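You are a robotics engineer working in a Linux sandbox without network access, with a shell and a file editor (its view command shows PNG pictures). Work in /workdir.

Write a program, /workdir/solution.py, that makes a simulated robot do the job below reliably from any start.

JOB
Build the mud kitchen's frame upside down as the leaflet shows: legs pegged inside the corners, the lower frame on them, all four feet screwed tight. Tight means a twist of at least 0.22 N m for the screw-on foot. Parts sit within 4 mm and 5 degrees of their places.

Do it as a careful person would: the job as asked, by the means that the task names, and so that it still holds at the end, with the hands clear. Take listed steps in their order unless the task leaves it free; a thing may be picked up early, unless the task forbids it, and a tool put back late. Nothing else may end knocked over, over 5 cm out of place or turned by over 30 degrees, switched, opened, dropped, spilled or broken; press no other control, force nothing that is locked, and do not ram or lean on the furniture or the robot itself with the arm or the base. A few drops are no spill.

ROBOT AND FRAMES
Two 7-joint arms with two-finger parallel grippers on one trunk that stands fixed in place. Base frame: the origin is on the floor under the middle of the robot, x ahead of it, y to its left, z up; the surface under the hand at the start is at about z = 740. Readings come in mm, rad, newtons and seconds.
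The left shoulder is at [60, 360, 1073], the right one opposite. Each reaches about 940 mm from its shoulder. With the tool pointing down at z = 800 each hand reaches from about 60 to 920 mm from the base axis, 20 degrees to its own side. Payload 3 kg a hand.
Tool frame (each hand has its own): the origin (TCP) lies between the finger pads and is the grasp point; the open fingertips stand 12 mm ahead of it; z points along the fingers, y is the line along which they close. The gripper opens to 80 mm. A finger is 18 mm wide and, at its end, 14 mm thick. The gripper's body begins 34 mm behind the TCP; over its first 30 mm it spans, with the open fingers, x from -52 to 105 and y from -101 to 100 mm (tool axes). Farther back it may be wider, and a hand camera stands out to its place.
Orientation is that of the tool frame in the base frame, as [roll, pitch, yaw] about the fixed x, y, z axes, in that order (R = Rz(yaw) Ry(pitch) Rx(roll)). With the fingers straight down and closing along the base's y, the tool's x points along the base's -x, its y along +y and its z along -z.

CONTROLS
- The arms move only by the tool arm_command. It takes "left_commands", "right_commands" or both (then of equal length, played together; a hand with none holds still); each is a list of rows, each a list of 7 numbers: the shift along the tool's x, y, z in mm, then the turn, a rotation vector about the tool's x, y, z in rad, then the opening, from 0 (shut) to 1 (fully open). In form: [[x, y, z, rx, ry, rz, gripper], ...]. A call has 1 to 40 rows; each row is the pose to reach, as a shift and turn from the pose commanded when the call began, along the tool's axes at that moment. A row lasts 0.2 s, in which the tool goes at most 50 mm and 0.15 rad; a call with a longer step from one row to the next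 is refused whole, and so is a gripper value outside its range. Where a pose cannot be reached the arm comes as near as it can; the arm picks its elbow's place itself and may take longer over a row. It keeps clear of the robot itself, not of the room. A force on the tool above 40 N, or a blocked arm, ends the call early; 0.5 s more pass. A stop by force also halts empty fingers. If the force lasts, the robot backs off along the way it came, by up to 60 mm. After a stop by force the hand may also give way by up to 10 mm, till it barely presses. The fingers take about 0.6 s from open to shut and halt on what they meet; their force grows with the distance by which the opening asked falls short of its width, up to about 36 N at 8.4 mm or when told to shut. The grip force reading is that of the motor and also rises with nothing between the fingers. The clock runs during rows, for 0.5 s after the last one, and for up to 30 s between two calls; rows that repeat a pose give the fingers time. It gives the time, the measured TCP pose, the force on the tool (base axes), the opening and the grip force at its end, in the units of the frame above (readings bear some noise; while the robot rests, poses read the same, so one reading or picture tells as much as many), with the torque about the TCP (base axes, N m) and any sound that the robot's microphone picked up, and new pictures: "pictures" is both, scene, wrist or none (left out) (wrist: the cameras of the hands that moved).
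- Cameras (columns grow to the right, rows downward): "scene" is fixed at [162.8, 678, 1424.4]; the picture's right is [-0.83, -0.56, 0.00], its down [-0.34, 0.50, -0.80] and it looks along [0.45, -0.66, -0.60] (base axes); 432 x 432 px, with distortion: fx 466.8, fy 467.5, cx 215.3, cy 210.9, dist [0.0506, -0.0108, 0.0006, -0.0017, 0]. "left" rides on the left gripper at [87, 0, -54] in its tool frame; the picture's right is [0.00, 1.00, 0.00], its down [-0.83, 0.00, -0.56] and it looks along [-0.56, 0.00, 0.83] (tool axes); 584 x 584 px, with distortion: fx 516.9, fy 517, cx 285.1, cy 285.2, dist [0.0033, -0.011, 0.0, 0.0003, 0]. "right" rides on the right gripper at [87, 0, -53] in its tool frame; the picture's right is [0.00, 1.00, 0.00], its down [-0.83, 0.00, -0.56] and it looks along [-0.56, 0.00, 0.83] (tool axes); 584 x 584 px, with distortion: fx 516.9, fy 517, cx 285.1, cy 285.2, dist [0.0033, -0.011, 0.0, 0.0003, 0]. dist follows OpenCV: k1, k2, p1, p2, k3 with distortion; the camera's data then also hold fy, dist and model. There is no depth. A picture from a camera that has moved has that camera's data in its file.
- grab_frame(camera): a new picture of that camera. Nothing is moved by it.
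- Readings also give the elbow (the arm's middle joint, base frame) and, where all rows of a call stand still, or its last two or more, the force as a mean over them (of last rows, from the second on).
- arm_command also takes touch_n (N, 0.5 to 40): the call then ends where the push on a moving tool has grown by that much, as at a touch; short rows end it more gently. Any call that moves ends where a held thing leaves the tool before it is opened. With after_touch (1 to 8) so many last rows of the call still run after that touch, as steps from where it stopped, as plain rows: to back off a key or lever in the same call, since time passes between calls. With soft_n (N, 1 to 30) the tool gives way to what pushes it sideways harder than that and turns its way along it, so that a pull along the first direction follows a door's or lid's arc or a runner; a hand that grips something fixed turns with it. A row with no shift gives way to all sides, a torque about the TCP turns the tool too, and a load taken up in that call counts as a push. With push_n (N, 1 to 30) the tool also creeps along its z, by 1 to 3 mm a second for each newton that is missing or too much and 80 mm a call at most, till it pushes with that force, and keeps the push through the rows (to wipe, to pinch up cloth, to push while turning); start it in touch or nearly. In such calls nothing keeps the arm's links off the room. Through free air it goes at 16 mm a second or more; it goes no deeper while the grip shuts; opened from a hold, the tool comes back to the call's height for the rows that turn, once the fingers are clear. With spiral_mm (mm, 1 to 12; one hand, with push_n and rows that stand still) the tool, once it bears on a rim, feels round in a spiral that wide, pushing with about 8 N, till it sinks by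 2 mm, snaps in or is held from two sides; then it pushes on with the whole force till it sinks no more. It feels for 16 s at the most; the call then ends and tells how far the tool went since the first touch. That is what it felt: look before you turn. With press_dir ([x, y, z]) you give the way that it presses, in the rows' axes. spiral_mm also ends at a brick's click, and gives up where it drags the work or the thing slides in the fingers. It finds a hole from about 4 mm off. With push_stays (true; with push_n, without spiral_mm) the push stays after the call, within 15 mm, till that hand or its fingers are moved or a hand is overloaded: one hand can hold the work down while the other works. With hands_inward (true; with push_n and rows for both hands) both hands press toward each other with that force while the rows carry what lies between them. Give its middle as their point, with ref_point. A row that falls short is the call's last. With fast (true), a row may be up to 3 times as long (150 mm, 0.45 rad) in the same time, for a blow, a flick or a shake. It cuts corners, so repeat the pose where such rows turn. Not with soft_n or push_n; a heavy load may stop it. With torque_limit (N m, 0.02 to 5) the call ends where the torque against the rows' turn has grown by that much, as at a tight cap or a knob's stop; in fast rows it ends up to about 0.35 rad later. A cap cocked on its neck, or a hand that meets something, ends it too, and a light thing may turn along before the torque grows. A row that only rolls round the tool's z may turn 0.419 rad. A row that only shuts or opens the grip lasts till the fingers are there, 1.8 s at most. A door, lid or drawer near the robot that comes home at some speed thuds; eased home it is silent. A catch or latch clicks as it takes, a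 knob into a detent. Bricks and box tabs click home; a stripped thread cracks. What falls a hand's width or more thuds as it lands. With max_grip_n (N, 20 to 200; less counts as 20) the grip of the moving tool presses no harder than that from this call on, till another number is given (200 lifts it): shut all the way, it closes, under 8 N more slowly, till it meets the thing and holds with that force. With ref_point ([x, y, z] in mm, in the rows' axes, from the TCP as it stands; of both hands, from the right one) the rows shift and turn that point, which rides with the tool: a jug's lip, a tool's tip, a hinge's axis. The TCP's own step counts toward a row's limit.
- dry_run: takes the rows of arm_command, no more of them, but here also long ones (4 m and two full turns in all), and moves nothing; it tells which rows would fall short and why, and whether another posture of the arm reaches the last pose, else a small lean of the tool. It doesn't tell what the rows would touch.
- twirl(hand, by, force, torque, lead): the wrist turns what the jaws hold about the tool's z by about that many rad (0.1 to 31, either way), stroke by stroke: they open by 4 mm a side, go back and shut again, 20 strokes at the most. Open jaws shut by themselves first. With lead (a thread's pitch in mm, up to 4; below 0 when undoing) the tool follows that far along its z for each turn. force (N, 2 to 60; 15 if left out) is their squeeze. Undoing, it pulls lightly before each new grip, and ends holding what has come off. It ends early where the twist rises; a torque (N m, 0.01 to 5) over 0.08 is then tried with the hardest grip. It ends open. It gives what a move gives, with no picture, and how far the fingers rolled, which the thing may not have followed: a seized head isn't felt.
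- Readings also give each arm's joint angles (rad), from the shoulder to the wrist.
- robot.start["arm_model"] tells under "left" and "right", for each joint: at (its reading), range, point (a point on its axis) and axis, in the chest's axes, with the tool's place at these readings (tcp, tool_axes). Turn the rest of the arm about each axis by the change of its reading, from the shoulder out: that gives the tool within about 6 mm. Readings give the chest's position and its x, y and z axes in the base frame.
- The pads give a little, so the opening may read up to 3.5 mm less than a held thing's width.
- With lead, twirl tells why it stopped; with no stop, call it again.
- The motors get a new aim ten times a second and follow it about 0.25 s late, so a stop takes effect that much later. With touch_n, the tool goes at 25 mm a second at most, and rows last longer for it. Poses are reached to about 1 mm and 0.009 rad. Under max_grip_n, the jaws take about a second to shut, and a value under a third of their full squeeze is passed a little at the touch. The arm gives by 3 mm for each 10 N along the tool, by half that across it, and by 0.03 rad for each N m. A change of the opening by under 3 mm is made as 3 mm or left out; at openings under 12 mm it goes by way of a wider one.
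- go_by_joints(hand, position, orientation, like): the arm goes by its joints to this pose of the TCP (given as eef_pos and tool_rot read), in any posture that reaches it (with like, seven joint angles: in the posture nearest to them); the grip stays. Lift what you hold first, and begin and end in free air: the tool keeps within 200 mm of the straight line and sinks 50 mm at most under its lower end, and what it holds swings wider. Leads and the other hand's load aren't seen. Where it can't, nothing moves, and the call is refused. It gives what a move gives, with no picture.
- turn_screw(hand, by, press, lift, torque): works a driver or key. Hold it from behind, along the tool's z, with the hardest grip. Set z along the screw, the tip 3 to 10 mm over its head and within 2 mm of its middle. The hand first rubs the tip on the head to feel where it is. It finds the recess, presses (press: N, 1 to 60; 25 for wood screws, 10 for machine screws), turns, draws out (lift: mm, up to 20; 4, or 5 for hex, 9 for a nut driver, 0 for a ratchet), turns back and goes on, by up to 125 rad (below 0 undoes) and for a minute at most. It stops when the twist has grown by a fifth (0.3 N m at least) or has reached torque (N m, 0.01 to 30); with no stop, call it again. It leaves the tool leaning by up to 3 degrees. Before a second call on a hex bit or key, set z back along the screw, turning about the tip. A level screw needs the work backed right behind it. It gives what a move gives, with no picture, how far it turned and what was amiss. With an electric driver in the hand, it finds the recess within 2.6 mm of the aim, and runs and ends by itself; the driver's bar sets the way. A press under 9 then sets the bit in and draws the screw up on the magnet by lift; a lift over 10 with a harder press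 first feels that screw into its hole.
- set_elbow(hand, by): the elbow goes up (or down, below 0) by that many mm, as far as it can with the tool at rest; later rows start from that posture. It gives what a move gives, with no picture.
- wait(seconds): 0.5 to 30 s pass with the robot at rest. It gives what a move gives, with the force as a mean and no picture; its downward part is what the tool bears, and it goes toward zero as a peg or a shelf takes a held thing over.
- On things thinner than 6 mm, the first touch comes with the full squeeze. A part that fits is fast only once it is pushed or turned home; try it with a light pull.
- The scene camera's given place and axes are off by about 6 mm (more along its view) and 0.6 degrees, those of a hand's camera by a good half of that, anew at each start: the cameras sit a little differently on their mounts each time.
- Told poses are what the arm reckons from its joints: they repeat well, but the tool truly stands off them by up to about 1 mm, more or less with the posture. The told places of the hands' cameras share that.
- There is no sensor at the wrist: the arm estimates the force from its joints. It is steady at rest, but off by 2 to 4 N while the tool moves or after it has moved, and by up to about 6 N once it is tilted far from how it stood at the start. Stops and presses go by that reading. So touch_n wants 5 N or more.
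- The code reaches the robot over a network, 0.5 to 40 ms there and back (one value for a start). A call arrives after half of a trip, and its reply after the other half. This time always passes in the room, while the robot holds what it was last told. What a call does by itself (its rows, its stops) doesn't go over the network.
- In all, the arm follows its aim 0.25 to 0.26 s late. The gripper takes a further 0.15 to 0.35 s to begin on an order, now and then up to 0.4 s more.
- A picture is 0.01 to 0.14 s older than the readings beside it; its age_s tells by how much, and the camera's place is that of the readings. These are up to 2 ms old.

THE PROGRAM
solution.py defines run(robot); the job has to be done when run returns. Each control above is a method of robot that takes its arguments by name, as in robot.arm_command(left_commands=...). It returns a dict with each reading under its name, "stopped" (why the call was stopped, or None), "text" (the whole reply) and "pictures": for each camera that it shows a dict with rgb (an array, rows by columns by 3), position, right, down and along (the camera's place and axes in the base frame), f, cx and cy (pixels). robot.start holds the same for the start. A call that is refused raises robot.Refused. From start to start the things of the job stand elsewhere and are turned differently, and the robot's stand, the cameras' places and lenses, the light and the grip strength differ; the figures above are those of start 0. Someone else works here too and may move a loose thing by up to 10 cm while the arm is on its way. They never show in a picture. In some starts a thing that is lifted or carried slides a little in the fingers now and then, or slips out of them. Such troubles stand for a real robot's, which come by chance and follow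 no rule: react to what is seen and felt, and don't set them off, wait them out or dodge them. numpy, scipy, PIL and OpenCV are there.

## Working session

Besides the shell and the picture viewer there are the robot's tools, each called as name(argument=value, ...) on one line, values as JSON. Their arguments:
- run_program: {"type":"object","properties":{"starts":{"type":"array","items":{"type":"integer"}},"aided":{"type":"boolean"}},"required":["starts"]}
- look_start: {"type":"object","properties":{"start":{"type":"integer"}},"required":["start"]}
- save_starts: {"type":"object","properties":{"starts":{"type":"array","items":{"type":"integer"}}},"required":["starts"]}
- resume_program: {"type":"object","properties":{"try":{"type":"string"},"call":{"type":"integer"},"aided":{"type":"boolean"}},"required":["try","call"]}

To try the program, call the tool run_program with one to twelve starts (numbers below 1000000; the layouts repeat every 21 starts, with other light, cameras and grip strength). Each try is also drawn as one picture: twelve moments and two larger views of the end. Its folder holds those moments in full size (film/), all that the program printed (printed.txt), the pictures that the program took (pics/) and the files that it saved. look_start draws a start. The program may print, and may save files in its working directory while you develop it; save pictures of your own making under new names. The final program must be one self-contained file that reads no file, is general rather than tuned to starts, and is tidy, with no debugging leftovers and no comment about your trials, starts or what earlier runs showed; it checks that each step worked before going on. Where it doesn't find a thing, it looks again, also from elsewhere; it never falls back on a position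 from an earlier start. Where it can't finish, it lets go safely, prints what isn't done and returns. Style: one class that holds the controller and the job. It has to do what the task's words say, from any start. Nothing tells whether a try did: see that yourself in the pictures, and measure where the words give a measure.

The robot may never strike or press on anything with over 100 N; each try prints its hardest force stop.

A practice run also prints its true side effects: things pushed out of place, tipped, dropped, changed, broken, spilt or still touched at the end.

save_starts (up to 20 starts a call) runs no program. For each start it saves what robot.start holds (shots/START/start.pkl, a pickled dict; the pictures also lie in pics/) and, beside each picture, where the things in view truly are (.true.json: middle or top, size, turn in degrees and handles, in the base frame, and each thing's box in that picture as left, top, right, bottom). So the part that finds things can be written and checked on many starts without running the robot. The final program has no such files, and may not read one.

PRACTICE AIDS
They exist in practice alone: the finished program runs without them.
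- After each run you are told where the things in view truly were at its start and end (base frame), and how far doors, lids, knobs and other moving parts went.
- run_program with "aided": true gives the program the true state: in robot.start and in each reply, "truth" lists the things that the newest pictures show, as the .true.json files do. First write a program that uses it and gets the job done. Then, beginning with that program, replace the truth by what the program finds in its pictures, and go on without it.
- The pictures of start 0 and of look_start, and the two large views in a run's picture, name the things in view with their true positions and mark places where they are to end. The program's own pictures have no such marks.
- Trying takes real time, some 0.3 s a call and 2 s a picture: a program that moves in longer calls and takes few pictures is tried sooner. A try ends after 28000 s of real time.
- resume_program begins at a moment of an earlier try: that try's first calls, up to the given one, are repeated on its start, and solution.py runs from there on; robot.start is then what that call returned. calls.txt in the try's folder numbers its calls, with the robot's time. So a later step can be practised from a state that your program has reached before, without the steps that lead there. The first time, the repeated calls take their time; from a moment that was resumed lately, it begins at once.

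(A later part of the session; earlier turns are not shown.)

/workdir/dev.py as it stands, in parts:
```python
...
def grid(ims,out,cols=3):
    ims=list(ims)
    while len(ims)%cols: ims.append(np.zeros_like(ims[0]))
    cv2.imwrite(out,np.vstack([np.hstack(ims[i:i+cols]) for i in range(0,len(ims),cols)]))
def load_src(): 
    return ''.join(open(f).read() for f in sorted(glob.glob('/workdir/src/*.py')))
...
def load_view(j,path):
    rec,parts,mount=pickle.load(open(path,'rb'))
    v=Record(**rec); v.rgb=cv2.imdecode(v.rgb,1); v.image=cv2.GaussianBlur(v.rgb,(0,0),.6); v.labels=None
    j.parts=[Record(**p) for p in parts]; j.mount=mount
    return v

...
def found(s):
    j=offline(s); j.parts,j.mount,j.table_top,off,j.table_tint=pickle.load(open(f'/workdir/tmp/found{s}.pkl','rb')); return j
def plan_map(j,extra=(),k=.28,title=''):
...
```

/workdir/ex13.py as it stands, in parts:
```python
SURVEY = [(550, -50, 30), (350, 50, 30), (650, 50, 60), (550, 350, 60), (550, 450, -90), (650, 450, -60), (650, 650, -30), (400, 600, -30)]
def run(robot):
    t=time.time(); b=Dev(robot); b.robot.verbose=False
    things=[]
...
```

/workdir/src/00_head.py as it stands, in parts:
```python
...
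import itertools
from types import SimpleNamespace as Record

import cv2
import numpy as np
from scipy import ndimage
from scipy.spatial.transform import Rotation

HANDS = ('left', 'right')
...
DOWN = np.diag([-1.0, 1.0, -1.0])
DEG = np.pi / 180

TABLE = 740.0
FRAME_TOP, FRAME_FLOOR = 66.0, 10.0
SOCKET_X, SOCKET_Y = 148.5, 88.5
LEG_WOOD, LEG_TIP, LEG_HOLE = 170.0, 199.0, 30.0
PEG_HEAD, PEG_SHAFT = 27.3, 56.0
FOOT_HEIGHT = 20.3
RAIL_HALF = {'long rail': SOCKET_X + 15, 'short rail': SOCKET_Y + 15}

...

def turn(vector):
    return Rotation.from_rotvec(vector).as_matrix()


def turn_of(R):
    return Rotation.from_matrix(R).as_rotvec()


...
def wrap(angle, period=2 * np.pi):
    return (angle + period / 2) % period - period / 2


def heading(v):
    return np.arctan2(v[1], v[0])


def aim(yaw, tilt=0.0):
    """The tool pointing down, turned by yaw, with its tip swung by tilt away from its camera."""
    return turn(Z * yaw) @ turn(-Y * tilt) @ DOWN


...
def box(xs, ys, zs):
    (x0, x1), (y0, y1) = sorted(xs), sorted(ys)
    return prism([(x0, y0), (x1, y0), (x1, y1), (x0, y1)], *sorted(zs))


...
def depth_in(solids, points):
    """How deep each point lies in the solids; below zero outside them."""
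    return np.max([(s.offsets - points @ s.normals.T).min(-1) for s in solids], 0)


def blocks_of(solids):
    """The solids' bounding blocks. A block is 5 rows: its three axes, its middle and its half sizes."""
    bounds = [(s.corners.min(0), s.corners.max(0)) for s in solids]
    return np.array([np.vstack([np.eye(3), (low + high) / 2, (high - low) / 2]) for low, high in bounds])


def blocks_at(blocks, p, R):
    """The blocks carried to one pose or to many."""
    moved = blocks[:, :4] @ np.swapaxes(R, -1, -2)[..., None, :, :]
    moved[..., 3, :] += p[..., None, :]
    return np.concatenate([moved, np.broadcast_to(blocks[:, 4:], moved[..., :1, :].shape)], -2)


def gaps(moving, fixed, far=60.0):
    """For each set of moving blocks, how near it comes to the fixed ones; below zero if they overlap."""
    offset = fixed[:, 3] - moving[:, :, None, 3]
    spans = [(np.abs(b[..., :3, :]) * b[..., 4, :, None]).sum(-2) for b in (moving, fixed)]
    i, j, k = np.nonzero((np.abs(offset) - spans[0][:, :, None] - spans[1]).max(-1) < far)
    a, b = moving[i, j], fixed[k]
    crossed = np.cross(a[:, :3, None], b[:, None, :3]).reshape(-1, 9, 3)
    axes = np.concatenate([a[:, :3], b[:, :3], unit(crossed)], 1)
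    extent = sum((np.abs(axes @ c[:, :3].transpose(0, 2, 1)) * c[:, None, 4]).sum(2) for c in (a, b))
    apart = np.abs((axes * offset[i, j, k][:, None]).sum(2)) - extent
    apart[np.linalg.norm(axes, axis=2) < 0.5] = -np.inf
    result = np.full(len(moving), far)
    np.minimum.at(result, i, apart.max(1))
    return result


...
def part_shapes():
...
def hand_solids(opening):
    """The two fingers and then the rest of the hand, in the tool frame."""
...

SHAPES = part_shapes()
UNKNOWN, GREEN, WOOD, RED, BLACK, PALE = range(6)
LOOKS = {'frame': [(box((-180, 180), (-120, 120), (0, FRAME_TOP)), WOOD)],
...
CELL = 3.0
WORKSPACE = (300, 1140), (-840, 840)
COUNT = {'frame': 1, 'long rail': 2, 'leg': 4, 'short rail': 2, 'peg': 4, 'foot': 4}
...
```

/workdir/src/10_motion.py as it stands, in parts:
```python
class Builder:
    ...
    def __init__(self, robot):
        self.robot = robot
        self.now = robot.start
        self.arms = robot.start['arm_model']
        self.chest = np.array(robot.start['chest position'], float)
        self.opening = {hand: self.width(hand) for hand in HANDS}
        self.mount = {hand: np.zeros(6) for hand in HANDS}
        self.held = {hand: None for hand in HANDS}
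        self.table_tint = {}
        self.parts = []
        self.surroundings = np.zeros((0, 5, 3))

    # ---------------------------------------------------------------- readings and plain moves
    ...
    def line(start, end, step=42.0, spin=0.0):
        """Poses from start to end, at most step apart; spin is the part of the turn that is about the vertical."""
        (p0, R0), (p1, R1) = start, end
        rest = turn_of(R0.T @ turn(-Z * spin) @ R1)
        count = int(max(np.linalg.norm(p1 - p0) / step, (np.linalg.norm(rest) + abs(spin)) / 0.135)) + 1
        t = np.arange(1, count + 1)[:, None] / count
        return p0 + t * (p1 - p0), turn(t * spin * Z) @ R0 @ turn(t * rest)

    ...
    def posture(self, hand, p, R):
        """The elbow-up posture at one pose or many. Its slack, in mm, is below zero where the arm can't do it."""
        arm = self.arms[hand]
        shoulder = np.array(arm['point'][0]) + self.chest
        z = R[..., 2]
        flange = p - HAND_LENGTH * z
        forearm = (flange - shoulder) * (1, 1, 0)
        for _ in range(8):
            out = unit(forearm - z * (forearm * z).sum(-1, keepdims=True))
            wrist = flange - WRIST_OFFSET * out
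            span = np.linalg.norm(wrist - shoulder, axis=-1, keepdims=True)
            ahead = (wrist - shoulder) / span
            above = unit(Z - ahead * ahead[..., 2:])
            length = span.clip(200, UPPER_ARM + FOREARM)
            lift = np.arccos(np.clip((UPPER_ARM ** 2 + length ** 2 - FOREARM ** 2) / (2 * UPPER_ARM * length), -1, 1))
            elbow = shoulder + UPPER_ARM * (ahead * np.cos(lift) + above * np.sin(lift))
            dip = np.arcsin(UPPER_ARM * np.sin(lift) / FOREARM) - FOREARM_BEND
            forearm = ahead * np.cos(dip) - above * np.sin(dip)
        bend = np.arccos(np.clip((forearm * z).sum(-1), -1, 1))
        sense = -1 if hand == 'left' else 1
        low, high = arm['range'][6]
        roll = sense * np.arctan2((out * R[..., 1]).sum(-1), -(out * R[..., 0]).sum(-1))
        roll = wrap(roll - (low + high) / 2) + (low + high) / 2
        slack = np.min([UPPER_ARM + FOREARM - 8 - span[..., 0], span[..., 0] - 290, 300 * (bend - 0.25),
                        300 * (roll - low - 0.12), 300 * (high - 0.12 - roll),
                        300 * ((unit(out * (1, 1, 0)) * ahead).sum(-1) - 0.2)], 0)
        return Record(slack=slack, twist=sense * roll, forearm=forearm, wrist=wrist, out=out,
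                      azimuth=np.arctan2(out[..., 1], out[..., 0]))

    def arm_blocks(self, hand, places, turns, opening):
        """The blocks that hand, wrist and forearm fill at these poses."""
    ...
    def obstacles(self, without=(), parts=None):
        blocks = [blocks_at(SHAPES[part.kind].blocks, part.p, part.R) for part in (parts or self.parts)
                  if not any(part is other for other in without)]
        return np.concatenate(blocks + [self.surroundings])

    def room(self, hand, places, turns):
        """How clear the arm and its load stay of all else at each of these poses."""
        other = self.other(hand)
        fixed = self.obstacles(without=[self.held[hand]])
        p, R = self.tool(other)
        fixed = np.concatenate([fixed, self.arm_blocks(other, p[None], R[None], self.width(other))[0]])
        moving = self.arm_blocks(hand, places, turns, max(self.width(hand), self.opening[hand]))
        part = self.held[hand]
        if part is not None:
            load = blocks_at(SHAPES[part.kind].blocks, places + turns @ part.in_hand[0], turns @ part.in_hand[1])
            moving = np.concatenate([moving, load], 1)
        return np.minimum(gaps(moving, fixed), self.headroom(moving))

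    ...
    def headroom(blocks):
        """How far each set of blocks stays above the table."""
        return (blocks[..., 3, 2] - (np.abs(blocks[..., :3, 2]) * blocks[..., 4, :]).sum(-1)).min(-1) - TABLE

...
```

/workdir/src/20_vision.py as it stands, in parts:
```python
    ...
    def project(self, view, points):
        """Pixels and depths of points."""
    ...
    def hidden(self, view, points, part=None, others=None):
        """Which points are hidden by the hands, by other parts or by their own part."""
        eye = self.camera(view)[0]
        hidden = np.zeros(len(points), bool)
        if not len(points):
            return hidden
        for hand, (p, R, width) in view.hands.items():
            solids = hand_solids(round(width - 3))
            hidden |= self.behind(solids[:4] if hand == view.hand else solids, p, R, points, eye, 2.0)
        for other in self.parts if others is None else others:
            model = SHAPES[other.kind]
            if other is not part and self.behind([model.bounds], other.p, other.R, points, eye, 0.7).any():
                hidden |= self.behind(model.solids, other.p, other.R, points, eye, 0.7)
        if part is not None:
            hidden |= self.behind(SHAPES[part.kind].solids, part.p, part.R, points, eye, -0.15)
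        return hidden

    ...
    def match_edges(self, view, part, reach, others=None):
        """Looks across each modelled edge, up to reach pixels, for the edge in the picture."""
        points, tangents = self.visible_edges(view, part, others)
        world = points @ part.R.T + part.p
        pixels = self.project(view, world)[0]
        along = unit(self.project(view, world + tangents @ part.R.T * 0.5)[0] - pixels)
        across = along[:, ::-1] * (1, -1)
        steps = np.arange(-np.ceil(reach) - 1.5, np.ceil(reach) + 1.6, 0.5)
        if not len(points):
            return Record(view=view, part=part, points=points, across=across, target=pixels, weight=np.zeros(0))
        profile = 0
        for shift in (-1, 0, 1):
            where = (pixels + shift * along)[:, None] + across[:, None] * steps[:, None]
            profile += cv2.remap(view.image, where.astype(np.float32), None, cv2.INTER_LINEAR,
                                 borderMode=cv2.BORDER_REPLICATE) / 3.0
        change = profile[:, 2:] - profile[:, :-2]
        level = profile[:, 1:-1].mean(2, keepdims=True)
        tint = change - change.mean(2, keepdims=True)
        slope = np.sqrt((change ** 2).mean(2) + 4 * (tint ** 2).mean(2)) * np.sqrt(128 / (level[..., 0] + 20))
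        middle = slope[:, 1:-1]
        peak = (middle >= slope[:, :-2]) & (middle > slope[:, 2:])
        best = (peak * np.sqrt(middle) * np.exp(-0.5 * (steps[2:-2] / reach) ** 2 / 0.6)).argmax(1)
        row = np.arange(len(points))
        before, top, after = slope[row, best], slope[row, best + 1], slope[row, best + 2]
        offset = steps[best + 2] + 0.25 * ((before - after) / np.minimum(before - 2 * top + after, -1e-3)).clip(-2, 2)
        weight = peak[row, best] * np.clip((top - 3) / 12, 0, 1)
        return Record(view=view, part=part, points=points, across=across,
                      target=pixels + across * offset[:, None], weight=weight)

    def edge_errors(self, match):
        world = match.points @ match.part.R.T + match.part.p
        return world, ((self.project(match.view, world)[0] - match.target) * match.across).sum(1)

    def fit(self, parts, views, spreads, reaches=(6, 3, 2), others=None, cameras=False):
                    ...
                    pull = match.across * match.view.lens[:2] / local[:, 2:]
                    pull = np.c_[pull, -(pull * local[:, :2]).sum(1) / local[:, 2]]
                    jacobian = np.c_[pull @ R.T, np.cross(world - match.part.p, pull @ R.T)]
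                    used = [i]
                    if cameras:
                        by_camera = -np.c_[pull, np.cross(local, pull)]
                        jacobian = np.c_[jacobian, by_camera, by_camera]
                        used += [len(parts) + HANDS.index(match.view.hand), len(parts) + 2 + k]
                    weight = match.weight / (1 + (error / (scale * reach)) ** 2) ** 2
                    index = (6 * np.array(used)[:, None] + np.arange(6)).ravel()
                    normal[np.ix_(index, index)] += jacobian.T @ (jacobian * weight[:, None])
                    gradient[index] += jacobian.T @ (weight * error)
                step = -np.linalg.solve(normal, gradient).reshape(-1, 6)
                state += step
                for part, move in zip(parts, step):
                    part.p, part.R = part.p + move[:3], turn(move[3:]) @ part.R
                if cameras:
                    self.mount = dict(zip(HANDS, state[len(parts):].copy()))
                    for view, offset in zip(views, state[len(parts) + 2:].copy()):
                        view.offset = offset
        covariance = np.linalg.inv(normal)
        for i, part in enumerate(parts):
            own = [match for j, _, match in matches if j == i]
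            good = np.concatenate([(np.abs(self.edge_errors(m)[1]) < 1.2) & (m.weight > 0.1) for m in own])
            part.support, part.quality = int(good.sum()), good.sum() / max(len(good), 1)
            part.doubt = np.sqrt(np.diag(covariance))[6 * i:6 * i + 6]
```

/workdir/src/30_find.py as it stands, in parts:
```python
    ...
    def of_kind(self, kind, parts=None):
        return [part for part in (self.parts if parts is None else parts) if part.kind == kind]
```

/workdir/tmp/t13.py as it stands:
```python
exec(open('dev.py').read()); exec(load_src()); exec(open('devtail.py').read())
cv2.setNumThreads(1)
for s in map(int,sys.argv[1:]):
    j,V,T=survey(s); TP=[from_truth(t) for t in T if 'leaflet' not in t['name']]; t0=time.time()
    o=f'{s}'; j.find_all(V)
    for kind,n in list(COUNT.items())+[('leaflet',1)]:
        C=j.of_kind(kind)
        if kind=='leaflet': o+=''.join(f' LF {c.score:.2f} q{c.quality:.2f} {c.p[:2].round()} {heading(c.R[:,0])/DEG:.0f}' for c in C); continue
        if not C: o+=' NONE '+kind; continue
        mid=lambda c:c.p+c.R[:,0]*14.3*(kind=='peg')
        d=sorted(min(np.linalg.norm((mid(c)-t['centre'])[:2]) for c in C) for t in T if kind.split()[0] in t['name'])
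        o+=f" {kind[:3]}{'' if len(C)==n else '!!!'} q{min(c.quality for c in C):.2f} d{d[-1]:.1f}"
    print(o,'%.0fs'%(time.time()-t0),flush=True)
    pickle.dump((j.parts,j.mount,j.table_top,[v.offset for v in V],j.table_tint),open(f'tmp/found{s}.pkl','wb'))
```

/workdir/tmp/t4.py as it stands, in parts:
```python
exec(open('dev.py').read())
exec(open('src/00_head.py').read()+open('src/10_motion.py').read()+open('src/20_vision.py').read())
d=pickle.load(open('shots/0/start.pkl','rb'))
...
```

View /workdir/tmp/a.png

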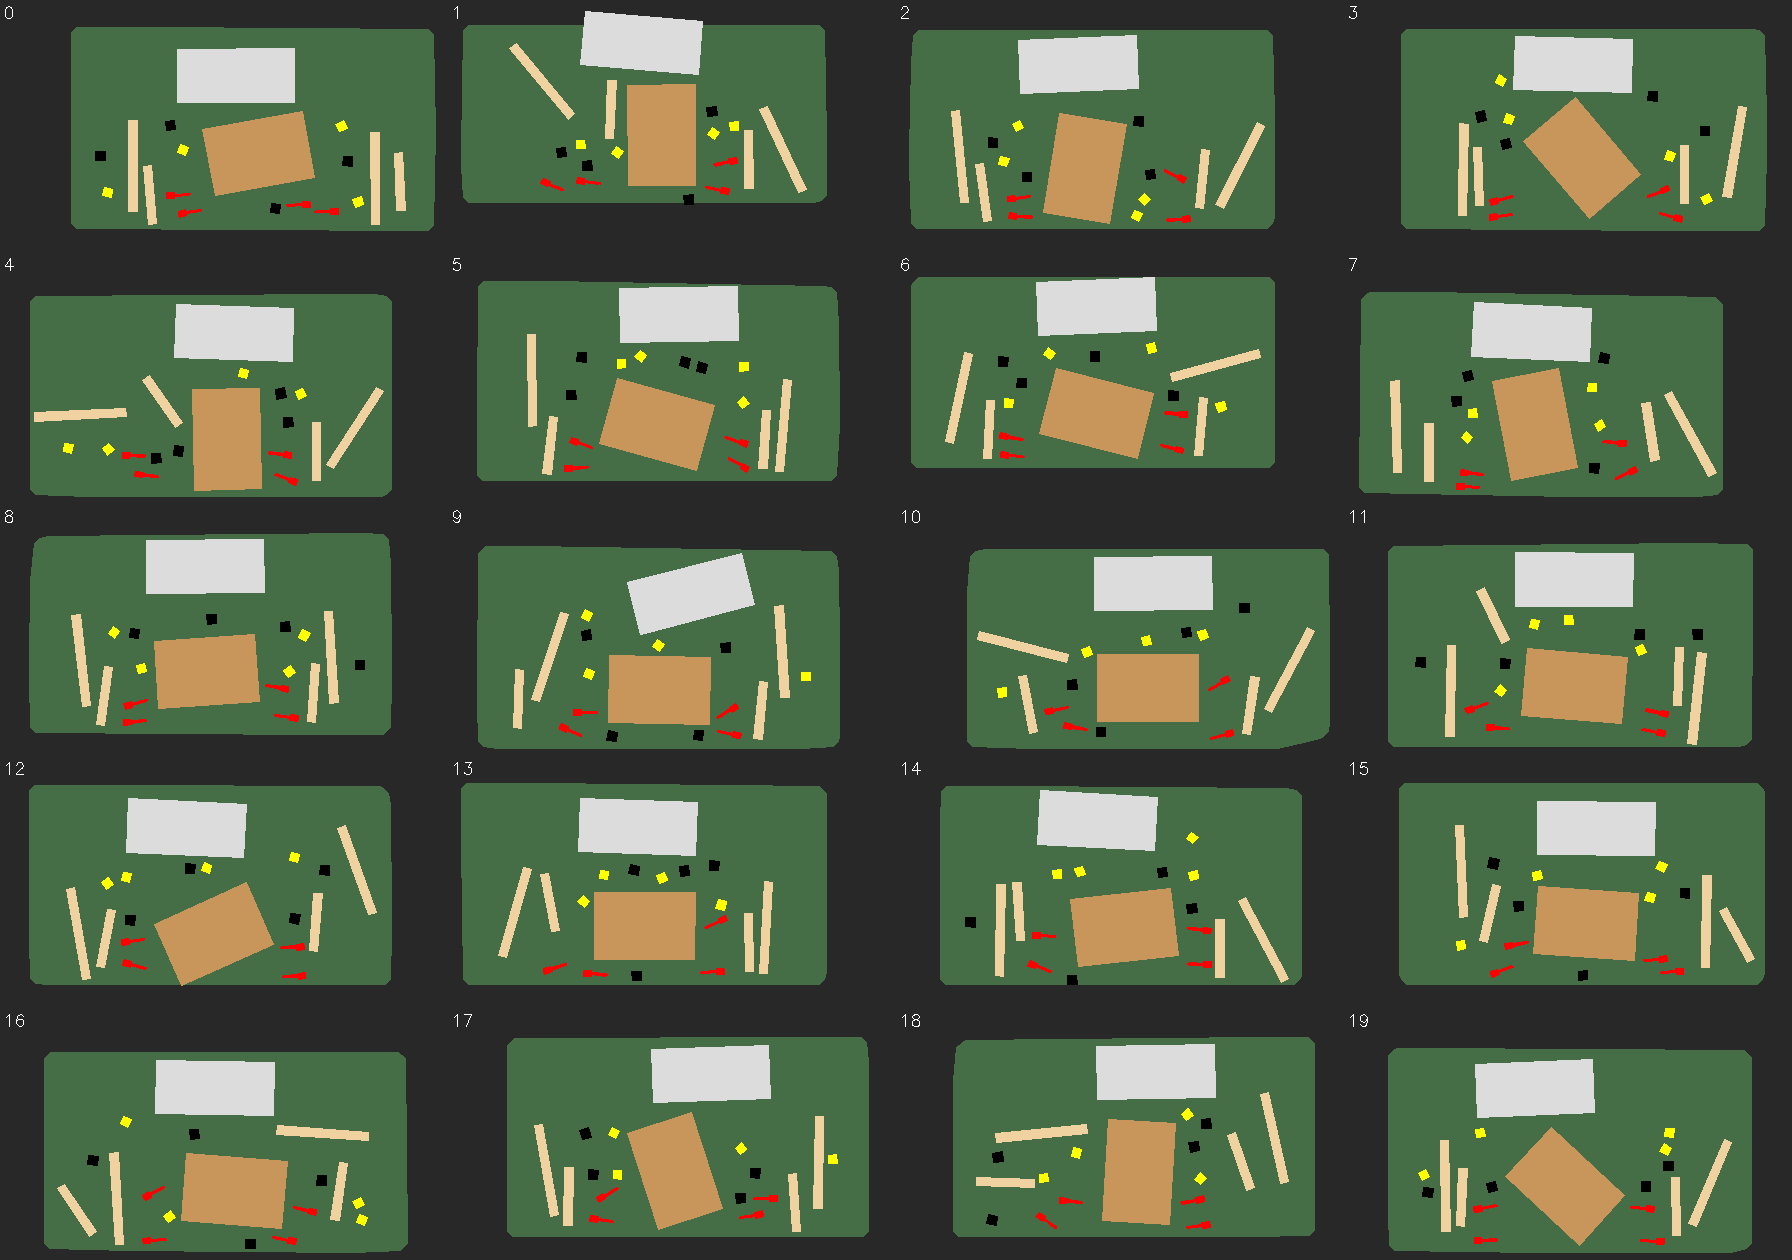

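```bash
cd /workdir; python3 - <<'E'
s=open('src/00_head.py').read()
s=s.replace("WORKSPACE = (300, 1140), (-840, 840)","WORKSPACE = (300, 1260), (-860, 860)")
s=s.replace('''    offset = fixed[:, 3] - moving[:, :, None, 3]
''','''    if len(moving) > 150:
        return np.concatenate([gaps(moving[i:i + 150], fixed, far) for i in range(0, len(moving), 150)])
    offset = fixed[:, 3] - moving[:, :, None, 3]
''')
s=s.replace('''SHAPES = part_shapes()
''','''def grasp_set(kind, width, opening, fitting, fetching):
    """Tool poses in the part's frame: first those with which it can be fitted, then those that only fetch it.

    Each group lists points, yaws and tilts. Grasps in which the hand would meet the part are left out.
    """
    groups = [list(itertools.product(*group)) for group in fitting + fetching]
    points, yaws, tilts = (np.array(column, float) for column in zip(*itertools.chain(*groups)))
    turns = np.array([aim(yaw * DEG, tilt * DEG) for yaw, tilt in zip(yaws, tilts)])
    fits = np.arange(len(points)) < sum(map(len, groups[:len(fitting)]))
    kept = fits | (gaps(blocks_at(blocks_of(hand_solids(opening)[4:]), points, turns), SHAPES[kind].blocks) > 3)
    aside = np.linalg.norm(points[:, :2], axis=1) if 'rail' in kind else np.abs(points[:, 2] - points[0, 2])
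    return Record(width=width, opening=opening, p=points[kept], R=turns[kept], fits=fits[kept], aside=aside[kept])


def part_grasps():
    quarters, halves, slight = range(0, 360, 90), (0, 180), range(-45, 46, 15)
    grasps = {
        'frame': grasp_set('frame', 16, 50, [([(0, 0, 52)], (90, 270), [0])], [([(0, 0, 54)], (90, 270), (-15, 15))]),
        'leg': grasp_set('leg', 29.7, 50, [([(0, 0, 168)], quarters, [0])],
                         [([(0, 0, 160), (0, 0, 135), (0, 0, 100)], quarters, range(-150, 151, 15))]),
        'peg': grasp_set('peg', 21, 42, [([(-15, 0, 4.5)], [0], [20])], [([(-14, 0, 2)], halves, slight)]),
        'foot': grasp_set('foot', 32.5, 50, [([(0, 0, 15.5)], range(0, 360, 15), [0])],
                          [([(0, 0, 10)], range(0, 360, 15), range(-165, 181, 15))]),
    }
    for kind, half in RAIL_HALF.items():
        inner = half - 15 - RAIL_GRIP
        grasps[kind] = grasp_set(kind, 29.6, 42, [([(-inner, 0, 6)], [0], [0]), ([(inner, 0, 6)], [180], [0])],
                                 [([(x, 0, 4) for x in np.linspace(42 - half, half - 42, 7)], halves, slight)])
    return grasps


def frame_seats():
    """Where each part belongs, in the frame's axes, and by which turns it looks the same there."""
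    seats = []
    for s in (1, -1):
        seats += [('long rail', (0, SOCKET_Y * s, RAIL_LEVEL), 0, 2), ('short rail', (SOCKET_X * s, 0, RAIL_LEVEL), 90, 2)]
        for y in (SOCKET_Y, -SOCKET_Y):
            seats += [('leg', (SOCKET_X * s, y, FRAME_FLOOR), 0, 2), ('foot', (SOCKET_X * s, y, RAIL_LEVEL + 9), 0, 12),
                      ('peg', (180 * s, y, FRAME_FLOOR + LEG_HOLE), 90 + 90 * s, 1)]
    return [Record(kind=kind, p=np.array(p, float), R=turn(Z * yaw * DEG), part=None,
                   alike=turn(Z * np.arange(count)[:, None] * 2 * np.pi / count)) for kind, p, yaw, count in seats]


class Setback(Exception):
    """A step didn't work; the text tells how."""


SHAPES = part_shapes()
GRASPS = part_grasps()
BUILT = np.concatenate([blocks_of([SHAPES['frame'].bounds])]
                       + [blocks_at(SHAPES[seat.kind].blocks, seat.p, seat.R) for seat in frame_seats()])
''')
s=s.replace("FOOT_HEIGHT = 20.3\n","FOOT_HEIGHT, THREAD_PITCH = 20.3, 1.25\nRAIL_LEVEL, RAIL_GRIP = 189.0, 61.0\n")
s=s.replace('''def aim(yaw''','''def pose_in(outer, p, R):
    """Poses given in the frame of something, in the base frame."""
    return outer.p + p @ outer.R.T, outer.R @ R


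def aim(yaw''')
s+='''SURVEY = [(550, -50, 30), (350, 50, 30), (650, 50, 60), (550, 350, 60), (550, 450, -90), (650, 450, -60),
          (650, 650, -30), (400, 600, -30)]
'''
open('src/00_head.py','w').write(s)

s=open('src/20_vision.py').read()
s=s.replace("""        pixels = self.project(view, world)[0]
        along =""","""        pixels, depth = self.project(view, world)
        zoom = np.clip(300 / np.median(depth), 1, 3) if len(points) else 1
        reach *= zoom
        along =""")
s=s.replace("""        if not len(points):
            return Record(view=view, part=part, points=points, across=across, target=pixels, weight=np.zeros(0))
""","""        match = Record(view=view, part=part, points=points, tangents=tangents, across=across, zoom=zoom,
                       target=pixels, weight=np.zeros(0))
        if not len(points):
            return match
""")
s=s.replace("""        weight = peak[row, best] * np.clip((top - 3) / 12, 0, 1)
        return Record(view=view, part=part, points=points, across=across,
                      target=pixels + across * offset[:, None], weight=weight)
""","""        match.target = pixels + across * offset[:, None]
        match.weight = peak[row, best] * np.clip((top - 3) / 12, 0, 1) / zoom
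        return match
""")
s=s.replace("(error / (scale * reach))","(error / (scale * reach * match.zoom))")
a=s.index("        covariance = np.linalg.inv(normal)")
s=s[:a]+"""        for i, part in enumerate(parts):
            own = [match for j, _, match in matches if j == i]
            good = np.concatenate([(np.abs(self.edge_errors(m)[1]) < 1.2 * m.zoom) & (m.weight * m.zoom > 0.1)
                                   for m in own])
            lengthwise = np.concatenate([np.abs(m.tangents[:, 0]) > 0.99 for m in own])
            groups = [good[lengthwise], good[~lengthwise]] if 'rail' in part.kind else [good]
            part.support, part.quality = int(good.sum()), min(group.sum() / max(len(group), 1) for group in groups)
"""
open('src/20_vision.py','w').write(s)

s=open('src/10_motion.py').read()
s=s.replace("""        self.surroundings = np.zeros((0, 5, 3))
""","""        self.table_top = None
        self.frame = None
        self.seats = frame_seats()
        self.work_pose = None
        self.unseen = blocks_of([box((380, 1200), (-800, 800), (TABLE, TABLE + 225))])
""")
s=s.replace("""        blocks = [blocks_at(SHAPES[part.kind].blocks, part.p, part.R) for part in (parts or self.parts)
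                  if not any(part is other for other in without)]
        return np.concatenate(blocks + [self.surroundings])
""","""        blocks = [blocks_at(SHAPES[part.kind].blocks, part.p, part.R) for part in (self.parts if parts is None else parts)
                  if not any(part is other for other in without)]
        return np.concatenate(blocks + [NOTHING])
""")
s=s.replace("""        fixed = np.concatenate([fixed, self.arm_blocks(other""","""        fixed = np.concatenate([fixed, self.unseen, self.arm_blocks(other""")
s=s.replace("span[..., 0] - 290","span[..., 0] - 250")
open('src/10_motion.py','w').write(s)
s=open('src/00_head.py').read()
s=s.replace("DEG = np.pi / 180\n","DEG = np.pi / 180\nNOTHING = np.zeros((0, 5, 3))\n")
s=s.replace("from types import SimpleNamespace as Record\n","from types import SimpleNamespace\n")
s=s.replace('''def turn(vector):''','''class Record(SimpleNamespace):
    """Named values. Two records are equal only if they are the same one."""

    __eq__, __ne__, __hash__ = object.__eq__, object.__ne__, object.__hash__


def turn(vector):''')
s=s.replace("from scipy import ndimage\n","from scipy import ndimage\nfrom scipy.optimize import linear_sum_assignment\n")
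open('src/00_head.py','w').write(s)
s=open('src/10_motion.py').read()
s=s.replace("""for part in (self.parts if parts is None else parts)
                  if not any(part is other for other in without)]""","""
                  for part in (self.parts if parts is None else parts) if part not in without]""").replace("part.R) \n","part.R)\n")
open('src/10_motion.py','w').write(s)
E
cat > src/40_plan.py <<'E'

    # ---------------------------------------------------------------- choosing grasps and places

    def loose(self, kind=None):
        seated = [seat.part for seat in self.seats]
        return [part for part in self.parts if part.kind not in ('frame', 'leaflet') and part not in seated
                and kind in (None, part.kind)]

    def open_seats(self, kind):
        return [seat for seat in self.seats if seat.kind == kind and seat.part is None]

    def ease(self, hand, places, turns, opening, fixed, backs=(0, 45, 100)):
        """How comfortably the arm holds each pose and backs away from it: up to 30, below zero if it can't."""
        ease = np.full(len(places), 30.0)
        for back in backs:
            ease = np.minimum(ease, self.posture(hand, places - back * turns[:, :, 2], turns).slack)
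        for back in backs:
            left = np.flatnonzero(ease > 0)
            if len(left):
                blocks = self.arm_blocks(hand, places[left] - back * turns[left, :, 2], turns[left], opening)
                room = np.minimum(gaps(blocks, fixed, 20), self.headroom(blocks[:, 4:]) - 5)
                ease[left] = np.minimum(ease[left], 2 * room - 3)
        return ease

    def off_table(self, places, turns):
        """How far the tool must rise from each pose for its fingers to clear the table."""
        return (2.5 - self.headroom(blocks_at(blocks_of(hand_solids(40)[:2]), places, turns))).clip(0)

    def grasps(self, part, fixed, fitting, hands=HANDS):
        """The ways to take the part among the fixed blocks, best first. Each holds the tool's pose in the part's frame."""
        table, ways = GRASPS[part.kind], []
        index = np.flatnonzero(table.fits & (part.R[2, 2] > 0.98) if fitting else (part.R @ table.R)[:, 2, 2] < -0.6)
        if not len(index):
            return ways
        places, turns = pose_in(part, table.p[index], table.R[index])
        rise = self.off_table(places, turns)
        places[:, 2] += rise
        for hand in hands:
            ease = np.where(rise < 9, self.ease(hand, places, turns, table.opening, fixed), -1)
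            twist = self.posture(hand, places, turns).twist
            merit = ease - 12 * np.arccos(-turns[:, 2, 2].clip(-1, 1)) - 0.06 * table.aside[index] - np.abs(twist)
            ways += [Record(hand=hand, p=(places[i] - part.p) @ part.R, R=table.R[index[i]], ease=ease[i], index=index[i],
                            merit=merit[i] - 12 * self.failures.count((part, hand, index[i])))
                     for i in np.flatnonzero(ease > 0)]
        return sorted(ways, key=lambda way: -way.merit)

    def seat_ease(self, hand, seat, frame):
        """How comfortably the hand brings a part to its seat in a frame that stands so."""
        table = GRASPS[seat.kind]
        alike = seat.R @ seat.alike
        places, turns = pose_in(frame, seat.p + alike @ table.p[0], alike @ table.R[0])
        fixed = self.obstacles(parts=self.of_kind('leaflet'))
        return self.ease(hand, places, turns, table.opening, fixed, (0, 70)).max()

    def frame_way(self, goal):
        """Frame poses along its way to the goal, lifted over the flat parts."""
        lift = FRAME_LIFT * Z
        places, turns = self.line((self.frame.p + lift, self.frame.R), (goal.p + lift, goal.R), 20.0)
        return np.vstack([self.frame.p + lift, places]), np.concatenate([self.frame.R[None], turns])

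    def frame_sweep(self, goal):
        """The blocks that the frame fills on its way to the goal and there."""
        outer = blocks_of([SHAPES['frame'].bounds])
        there = blocks_at(outer, goal.p, goal.R)
        return there if goal is self.frame else np.concatenate([there, blocks_at(outer, *self.frame_way(goal))[:, 0]])

    def in_the_way(self, goal):
        """The loose parts that keep the frame from going to the goal."""
        if goal is self.frame:
            return []
        sweep = self.frame_sweep(goal)
        return [part for part in self.loose() if gaps(self.obstacles(parts=[part])[None], sweep[:1])[0] < 12
                or part.kind == 'leg' and gaps(self.obstacles(parts=[part])[None], sweep)[0] < 18]

    def later_obstacles(self, part, frame, built=True):
        """What will stand about when the part's turn comes, with the frame standing so."""
        flat = [other for other in self.loose() if other.kind != 'leg'] + self.of_kind('leaflet')
        blocks = BUILT if built and part.kind != 'leg' else BUILT[:1]
        return np.concatenate([self.obstacles([part], flat), blocks_at(blocks, frame.p, frame.R)])

    def handy(self, part, frame, hands=HANDS, like=None, least=10):
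        """Whether the part can be taken for fitting when its turn comes."""
        ways = self.grasps(part, self.later_obstacles(like or part, frame), True, hands)
        return any(way.ease > least for way in ways)

    def choose_work_pose(self):
        """Where to build: every seat within reach, and as little as possible to be put aside."""
        frame = self.frame
        yaw = heading(frame.R[:, 0])
        goals = [frame] + [Record(kind='frame', p=np.array([x, y, TABLE]), R=turn(Z * (yaw + wrap(to - yaw, np.pi))))
                           for x in range(520, 721, 20) for y in range(-160, 161, 20) for to in np.arange(70, 111, 10) * DEG]
        rough = []
        for goal in goals:
            footprint = pose_in(goal, SHAPES['frame'].bounds.corners, goal.R)[0]
            if goal is frame or depth_in([self.table_top], footprint).min() > 10:
                way = np.linalg.norm(goal.p - frame.p) / 400 + np.linalg.norm(turn_of(goal.R @ frame.R.T)) / 2
                blocking = self.in_the_way(goal)
                rough.append((way + (goal is not frame) + len(blocking) + 0.4 * len(self.of_kind('leg', blocking)),
                              goal, blocking))
        fetchable = {part: bool(self.grasps(part, self.later_obstacles(part, frame, False), False)) for part in self.loose()}
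        best, best_cost = None, np.inf
        for cost, goal, blocking in sorted(rough, key=lambda entry: entry[0]):
            if cost >= best_cost or not all(fetchable[part] for part in blocking):
                continue
            ease = min(max(self.seat_ease(hand, seat, goal) for hand in HANDS) for seat in self.seats)
            if ease < 12 or goal is not frame and not self.frame_grasp(goal, self.loose()):
                continue
            cost += (30 - ease) / 10
            for part in self.loose():
                if cost < best_cost and part not in blocking and not self.handy(part, goal):
                    freed = fetchable[part] or self.grasps(part, self.later_obstacles(part, goal, False), False)
                    cost += 1 if freed else 20
            if cost < best_cost:
                best, best_cost = goal, cost
        if best is None:
            raise Setback('there is no room to build')
        return best

    def frame_grasp(self, goal, without=()):
        """A way to hold the frame's crossbar with which it can be carried to the goal, or None."""
        fixed = self.obstacles([self.frame, *without])
        places, turns = self.frame_way(goal)
        if gaps(blocks_at(BUILT[:1], places, turns), fixed).min() > 5:
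            for way in self.grasps(self.frame, fixed, False):
                if self.ease(way.hand, places + turns @ way.p, turns @ way.R, 50, fixed, (-FRAME_LIFT, 0)).min() > 0:
                    return way
        return None

    def free_places(self, part):
        """Poses, right way up, in which the part is clear of all others and of the frame's way; nearest first."""
        model = SHAPES[part.kind]
        spots = self.grid((360, 820), (-720, 720), TABLE - model.corners[:, 2].min(), 30).reshape(-1, 3)
        turns = turn(Z * np.arange(-180, 180, 30)[:, None] * DEG) @ turn(Z * heading(part.R[:, 0]))
        places, turns = np.repeat(spots, len(turns), 0), np.tile(turns, (len(spots), 1, 1))
        kept = depth_in([self.table_top], places[:, None] + model.bounds.corners @ turns.transpose(0, 2, 1)).min(1) > 20
        places, turns = places[kept], turns[kept]
        blocks = blocks_at(blocks_of([model.bounds]), places, turns)
        sweep = self.frame_sweep(self.work_pose)
        fixed = np.concatenate([self.obstacles([part, self.frame]), BUILT[:0], sweep if part.kind == 'leg' else sweep[:1],
                                self.frame_sweep(self.frame)])
        room = gaps(blocks, fixed, 50)
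        cost = np.linalg.norm(places - part.p, axis=1) + 40 * np.linalg.norm(turn_of(turns @ part.R.T), axis=1) - 4 * room
        if part.kind == 'leg':
            for other in self.loose():
                if other.kind != 'leg' and not self.handy(other, self.work_pose):
                    cost += 6 * (220 - np.linalg.norm(places - other.p, axis=1)).clip(0)
        order = np.argsort(cost)
        order = order[room[order] > 28]
        return places[order], turns[order]

    def parking(self, part, ways, hands=HANDS):
        """One of the ways to hold the part and a place to put it, from which one of the hands can fit it later."""
        if not ways:
            return None
        places, turns = self.free_places(part)
        fixed, opening, suits = self.obstacles([part]), GRASPS[part.kind].opening, {}
        for way in ways[:40]:
            tool_places, tool_turns = places + turns @ way.p, turns @ way.R
            near = np.flatnonzero((self.posture(way.hand, tool_places, tool_turns).slack > 20) & (tool_turns[:, 2, 2] < -0.6))
            near = near[self.off_table(tool_places[near], tool_turns[near]) < 2][:600] if len(near) else near
            for i in near[self.ease(way.hand, tool_places[near], tool_turns[near], opening, fixed) > 15][:150]:
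                spot = Record(kind=part.kind, p=places[i], R=turns[i])
                if i not in suits:
                    suits[i] = self.handy(spot, self.work_pose, hands, part, 20)
                if suits[i]:
                    return way, spot
        return None

    def pairings(self, kind):
        """Shares out the loose parts of a kind among its open seats. A pair that no hand can do has no way."""
        parts, seats = self.loose(kind), self.open_seats(kind)
        serves = {(seat, hand): self.seat_ease(hand, seat, self.frame) for seat in seats for hand in HANDS}
        costs, pairs = np.zeros((len(parts), len(seats))), {}
        for i, part in enumerate(parts):
            ways = self.grasps(part, self.obstacles([part]), True)
            for j, seat in enumerate(seats):
                hands = [hand for hand in HANDS if serves[seat, hand] > 5]
                merits = {way: way.merit + serves[seat, way.hand] for way in ways if way.hand in hands}
                way = max(merits, key=merits.get, default=None)
                distance = np.linalg.norm(pose_in(self.frame, seat.p, seat.R)[0] - part.p)
                costs[i, j] = (distance / 100) ** 2 - merits.get(way, -200)
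                pairs[i, j] = Record(part=part, seat=seat, way=way, hands=hands)
        return [pairs[at] for at in zip(*linear_sum_assignment(costs))]
E
sed -i 's/^RAIL_LEVEL, RAIL_GRIP = 189.0, 61.0/RAIL_LEVEL, RAIL_GRIP = 189.0, 61.0\nFRAME_LIFT = 32.0/' src/00_head.py
sed -i 's/^        self.work_pose = None/        self.work_pose = None\n        self.failures = []/' src/10_motion.py
cat > tmp/t17.py <<'E'
exec(open('dev.py').read()); exec(load_src())
print({k:len(g.p) for k,g in GRASPS.items()})
for s in map(int,sys.argv[1:]):
    j=found(s); j.frame=j.of_kind('frame')[0]; t0=time.time()
    try: W=j.work_pose=j.choose_work_pose()
    except Setback as e: print(s,e); continue
    B=j.in_the_way(W); H=[p for p in j.loose() if p not in B and not j.handy(p,W)]
    d=lambda P:[(p.kind[:5],int(p.p[0]),int(p.p[1])) for p in P]
    print(s,'stay' if W is j.frame else (W.p[:2],round(heading(W.R[:,0])/DEG)),'block',d(B),'hemmed',d(H),'%.0fs'%(time.time()-t0),flush=True)
E
export OMP_NUM_THREADS=1 OPENBLAS_NUM_THREADS=1; (python3 tmp/t17.py 0 1 2 3 4 5 6 7 8 9 > tmp/o1 2>&1 &  python3 tmp/t17.py 10 11 12 13 14 15 16 17 18 19 > tmp/o2 2>&1; wait); cat tmp/o1 tmp/o2
```

```text
{'frame': 6, 'leg': 100, 'peg': 13, 'foot': 600, 'long rail': 66, 'short rail': 62}
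Traceback (most recent call last):
  File "/workdir/tmp/t17.py", line 5, in <module>
    try: W=j.work_pose=j.choose_work_pose()
                       ~~~~~~~~~~~~~~~~~~^^
  File "<string>", line 913, in choose_work_pose
  File "<string>", line 892, in later_obstacles
  File "<string>", line 388, in obstacles
ValueError: The truth value of an array with more than one element is ambiguous. Use a.any() or a.all()
{'frame': 6, 'leg': 100, 'peg': 13, 'foot': 600, 'long rail': 66, 'short rail': 62}
Traceback (most recent call last):
  File "/workdir/tmp/t17.py", line 5, in <module>
    try: W=j.work_pose=j.choose_work_pose()
                       ~~~~~~~~~~~~~~~~~~^^
  File "<string>", line 913, in choose_work_pose
  File "<string>", line 892, in later_obstacles
  File "<string>", line 388, in obstacles
ValueError: The truth value of an array with more than one element is ambiguous. Use a.any() or a.all()
```

```bash
cd /workdir; wc -l src/*; cat > pk.py <<'E'
import pickle,types
class _U(pickle.Unpickler):
    def find_class(s,m,n): return Record if n in('SimpleNamespace','Record') else super().find_class(m,n)
class _P(pickle.Pickler):
    def reducer_override(s,o): return (types.SimpleNamespace,(),vars(o)) if isinstance(o,types.SimpleNamespace) else NotImplemented
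def pload(f): return _U(open(f,'rb')).load()
def pdump(o,f):
    with open(f,'wb') as h: _P(h).dump(o)
E
sed -i "s#pickle.load(open(f'/workdir/tmp/found{s}.pkl','rb')); return j#pload(f'/workdir/tmp/found{s}.pkl'); j.unseen=NOTHING; return j#; s#rec,parts,mount=pickle.load(open(path,'rb'))#rec,parts,mount=pload(path)#" dev.py; echo "exec(open('/workdir/pk.py').read())" >> dev.py
sed -i "s#pickle.dump((j.parts,j.mount,j.table_top,\[v.offset for v in V\],j.table_tint),open(f'tmp/found{s}.pkl','wb'))#pdump((j.parts,j.mount,j.table_top,[v.offset for v in V],j.table_tint),f'tmp/found{s}.pkl')#" tmp/t13.py
export OMP_NUM_THREADS=1 OPENBLAS_NUM_THREADS=1; (python3 tmp/t17.py 0 1 2 3 4 5 6 7 8 9 > tmp/o1 2>&1 &  python3 tmp/t17.py 10 11 12 13 14 15 16 17 18 19 > tmp/o2 2>&1; wait); cat tmp/o1 tmp/o2
```

```text
  267 src/00_head.py
  187 src/10_motion.py
  185 src/20_vision.py
  174 src/30_find.py
  183 src/40_plan.py
  996 total
{'frame': 6, 'leg': 100, 'peg': 13, 'foot': 600, 'long rail': 66, 'short rail': 62}
0 (array([ 640., -120.]), 90) block [] hemmed [('peg', 500, -328), ('foot', 486, -231), ('foot', 784, 143)] 21s
1 (array([660., -40.]), 90) block [('leg', 755, -197), ('leg', 686, 146), ('peg', 653, -253), ('peg', 552, -223), ('foot', 518, -108)] hemmed [('long ', 941, 415), ('short', 663, -322), ('short', 841, 170), ('peg', 582, 264), ('foot', 833, -190), ('foot', 640, 254)] 8s
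2 (array([680.,   0.]), 90) block [('foot', 799, -114), ('foot', 609, -157)] hemmed [('peg', 524, 326), ('peg', 459, 320)] 49s
3 (array([ 640., -120.]), 90) block [] hemmed [('long ', 625, 326), ('leg', 943, 191), ('short', 601, 271), ('peg', 515, 201), ('peg', 458, 204), ('foot', 888, -351)] 77s
4 (array([680.,  80.]), -100) block [('leg', 798, -117), ('short', 697, 171)] hemmed [('peg', 417, -281), ('foot', 520, 114)] 50s
5 stay block [] hemmed [('leg', 833, 132), ('leg', 859, 63), ('foot', 720, 311), ('foot', 856, 273), ('foot', 838, -95), ('foot', 818, -155)] 69s
6 (array([640.,  60.]), -90) block [] hemmed [('leg', 868, 204), ('leg', 889, -161), ('foot', 764, 302), ('foot', 858, 40)] 32s
7 (array([600.,  20.]), 80) block [('leg', 611, -162), ('foot', 459, -142)] hemmed [('foot', 852, -178), ('foot', 789, 308), ('peg', 394, 322), ('peg', 442, 307)] 106s
8 (array([600.,  20.]), 90) block [] hemmed [('peg', 516, 279), ('peg', 453, 282), ('foot', 793, -266), ('foot', 820, -4), ('foot', 769, 270)] 56s
9 (array([560.,   0.]), 80) block [('foot', 405, -142)] hemmed [('leg', 834, 254), ('peg', 409, -265), ('foot', 718, -240), ('foot', 763, 257)] 73s
{'frame': 6, 'leg': 100, 'peg': 13, 'foot': 600, 'long rail': 66, 'short rail': 62}
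10 stay block [] hemmed [('foot', 586, 122), ('foot', 859, -493), ('foot', 417, 19), ('foot', 773, -285)] 14s
11 stay block [] hemmed [('leg', 803, 71), ('leg', 818, -50), ('foot', 661, 175), ('foot', 765, -303)] 34s
12 (array([600., -20.]), -70) block [] hemmed [('leg', 870, -298), ('leg', 832, 13), ('foot', 651, -300), ('foot', 828, 72)] 69s
13 stay block [] hemmed [('leg', 796, -12), ('short', 564, -322), ('peg', 453, 239), ('foot', 840, -198), ('foot', 821, -92), ('foot', 824, 86), ('foot', 445, 77)] 45s
14 stay block [] hemmed [('leg', 939, -305), ('leg', 819, 94), ('foot', 687, -305), ('foot', 431, 121), ('foot', 816, -199)] 61s
15 stay block [] hemmed [('leg', 804, 61), ('leg', 836, -382), ('foot', 695, 128), ('foot', 847, 217)] 23s
16 stay block [] hemmed [('peg', 401, 213), ('peg', 402, -277), ('foot', 780, 56)] 25s
17 (array([600., -80.]), -100) block [('leg', 636, 146)] hemmed [('foot', 552, -294), ('foot', 642, -345)] 23s
18 (array([620., -20.]), 110) block [('leg', 714, 106), ('peg', 542, 140)] hemmed [('leg', 850, -288), ('foot', 736, -312)] 40s
19 (array([640., -40.]), -70) block [] hemmed [('peg', 402, 259)] 54s
```

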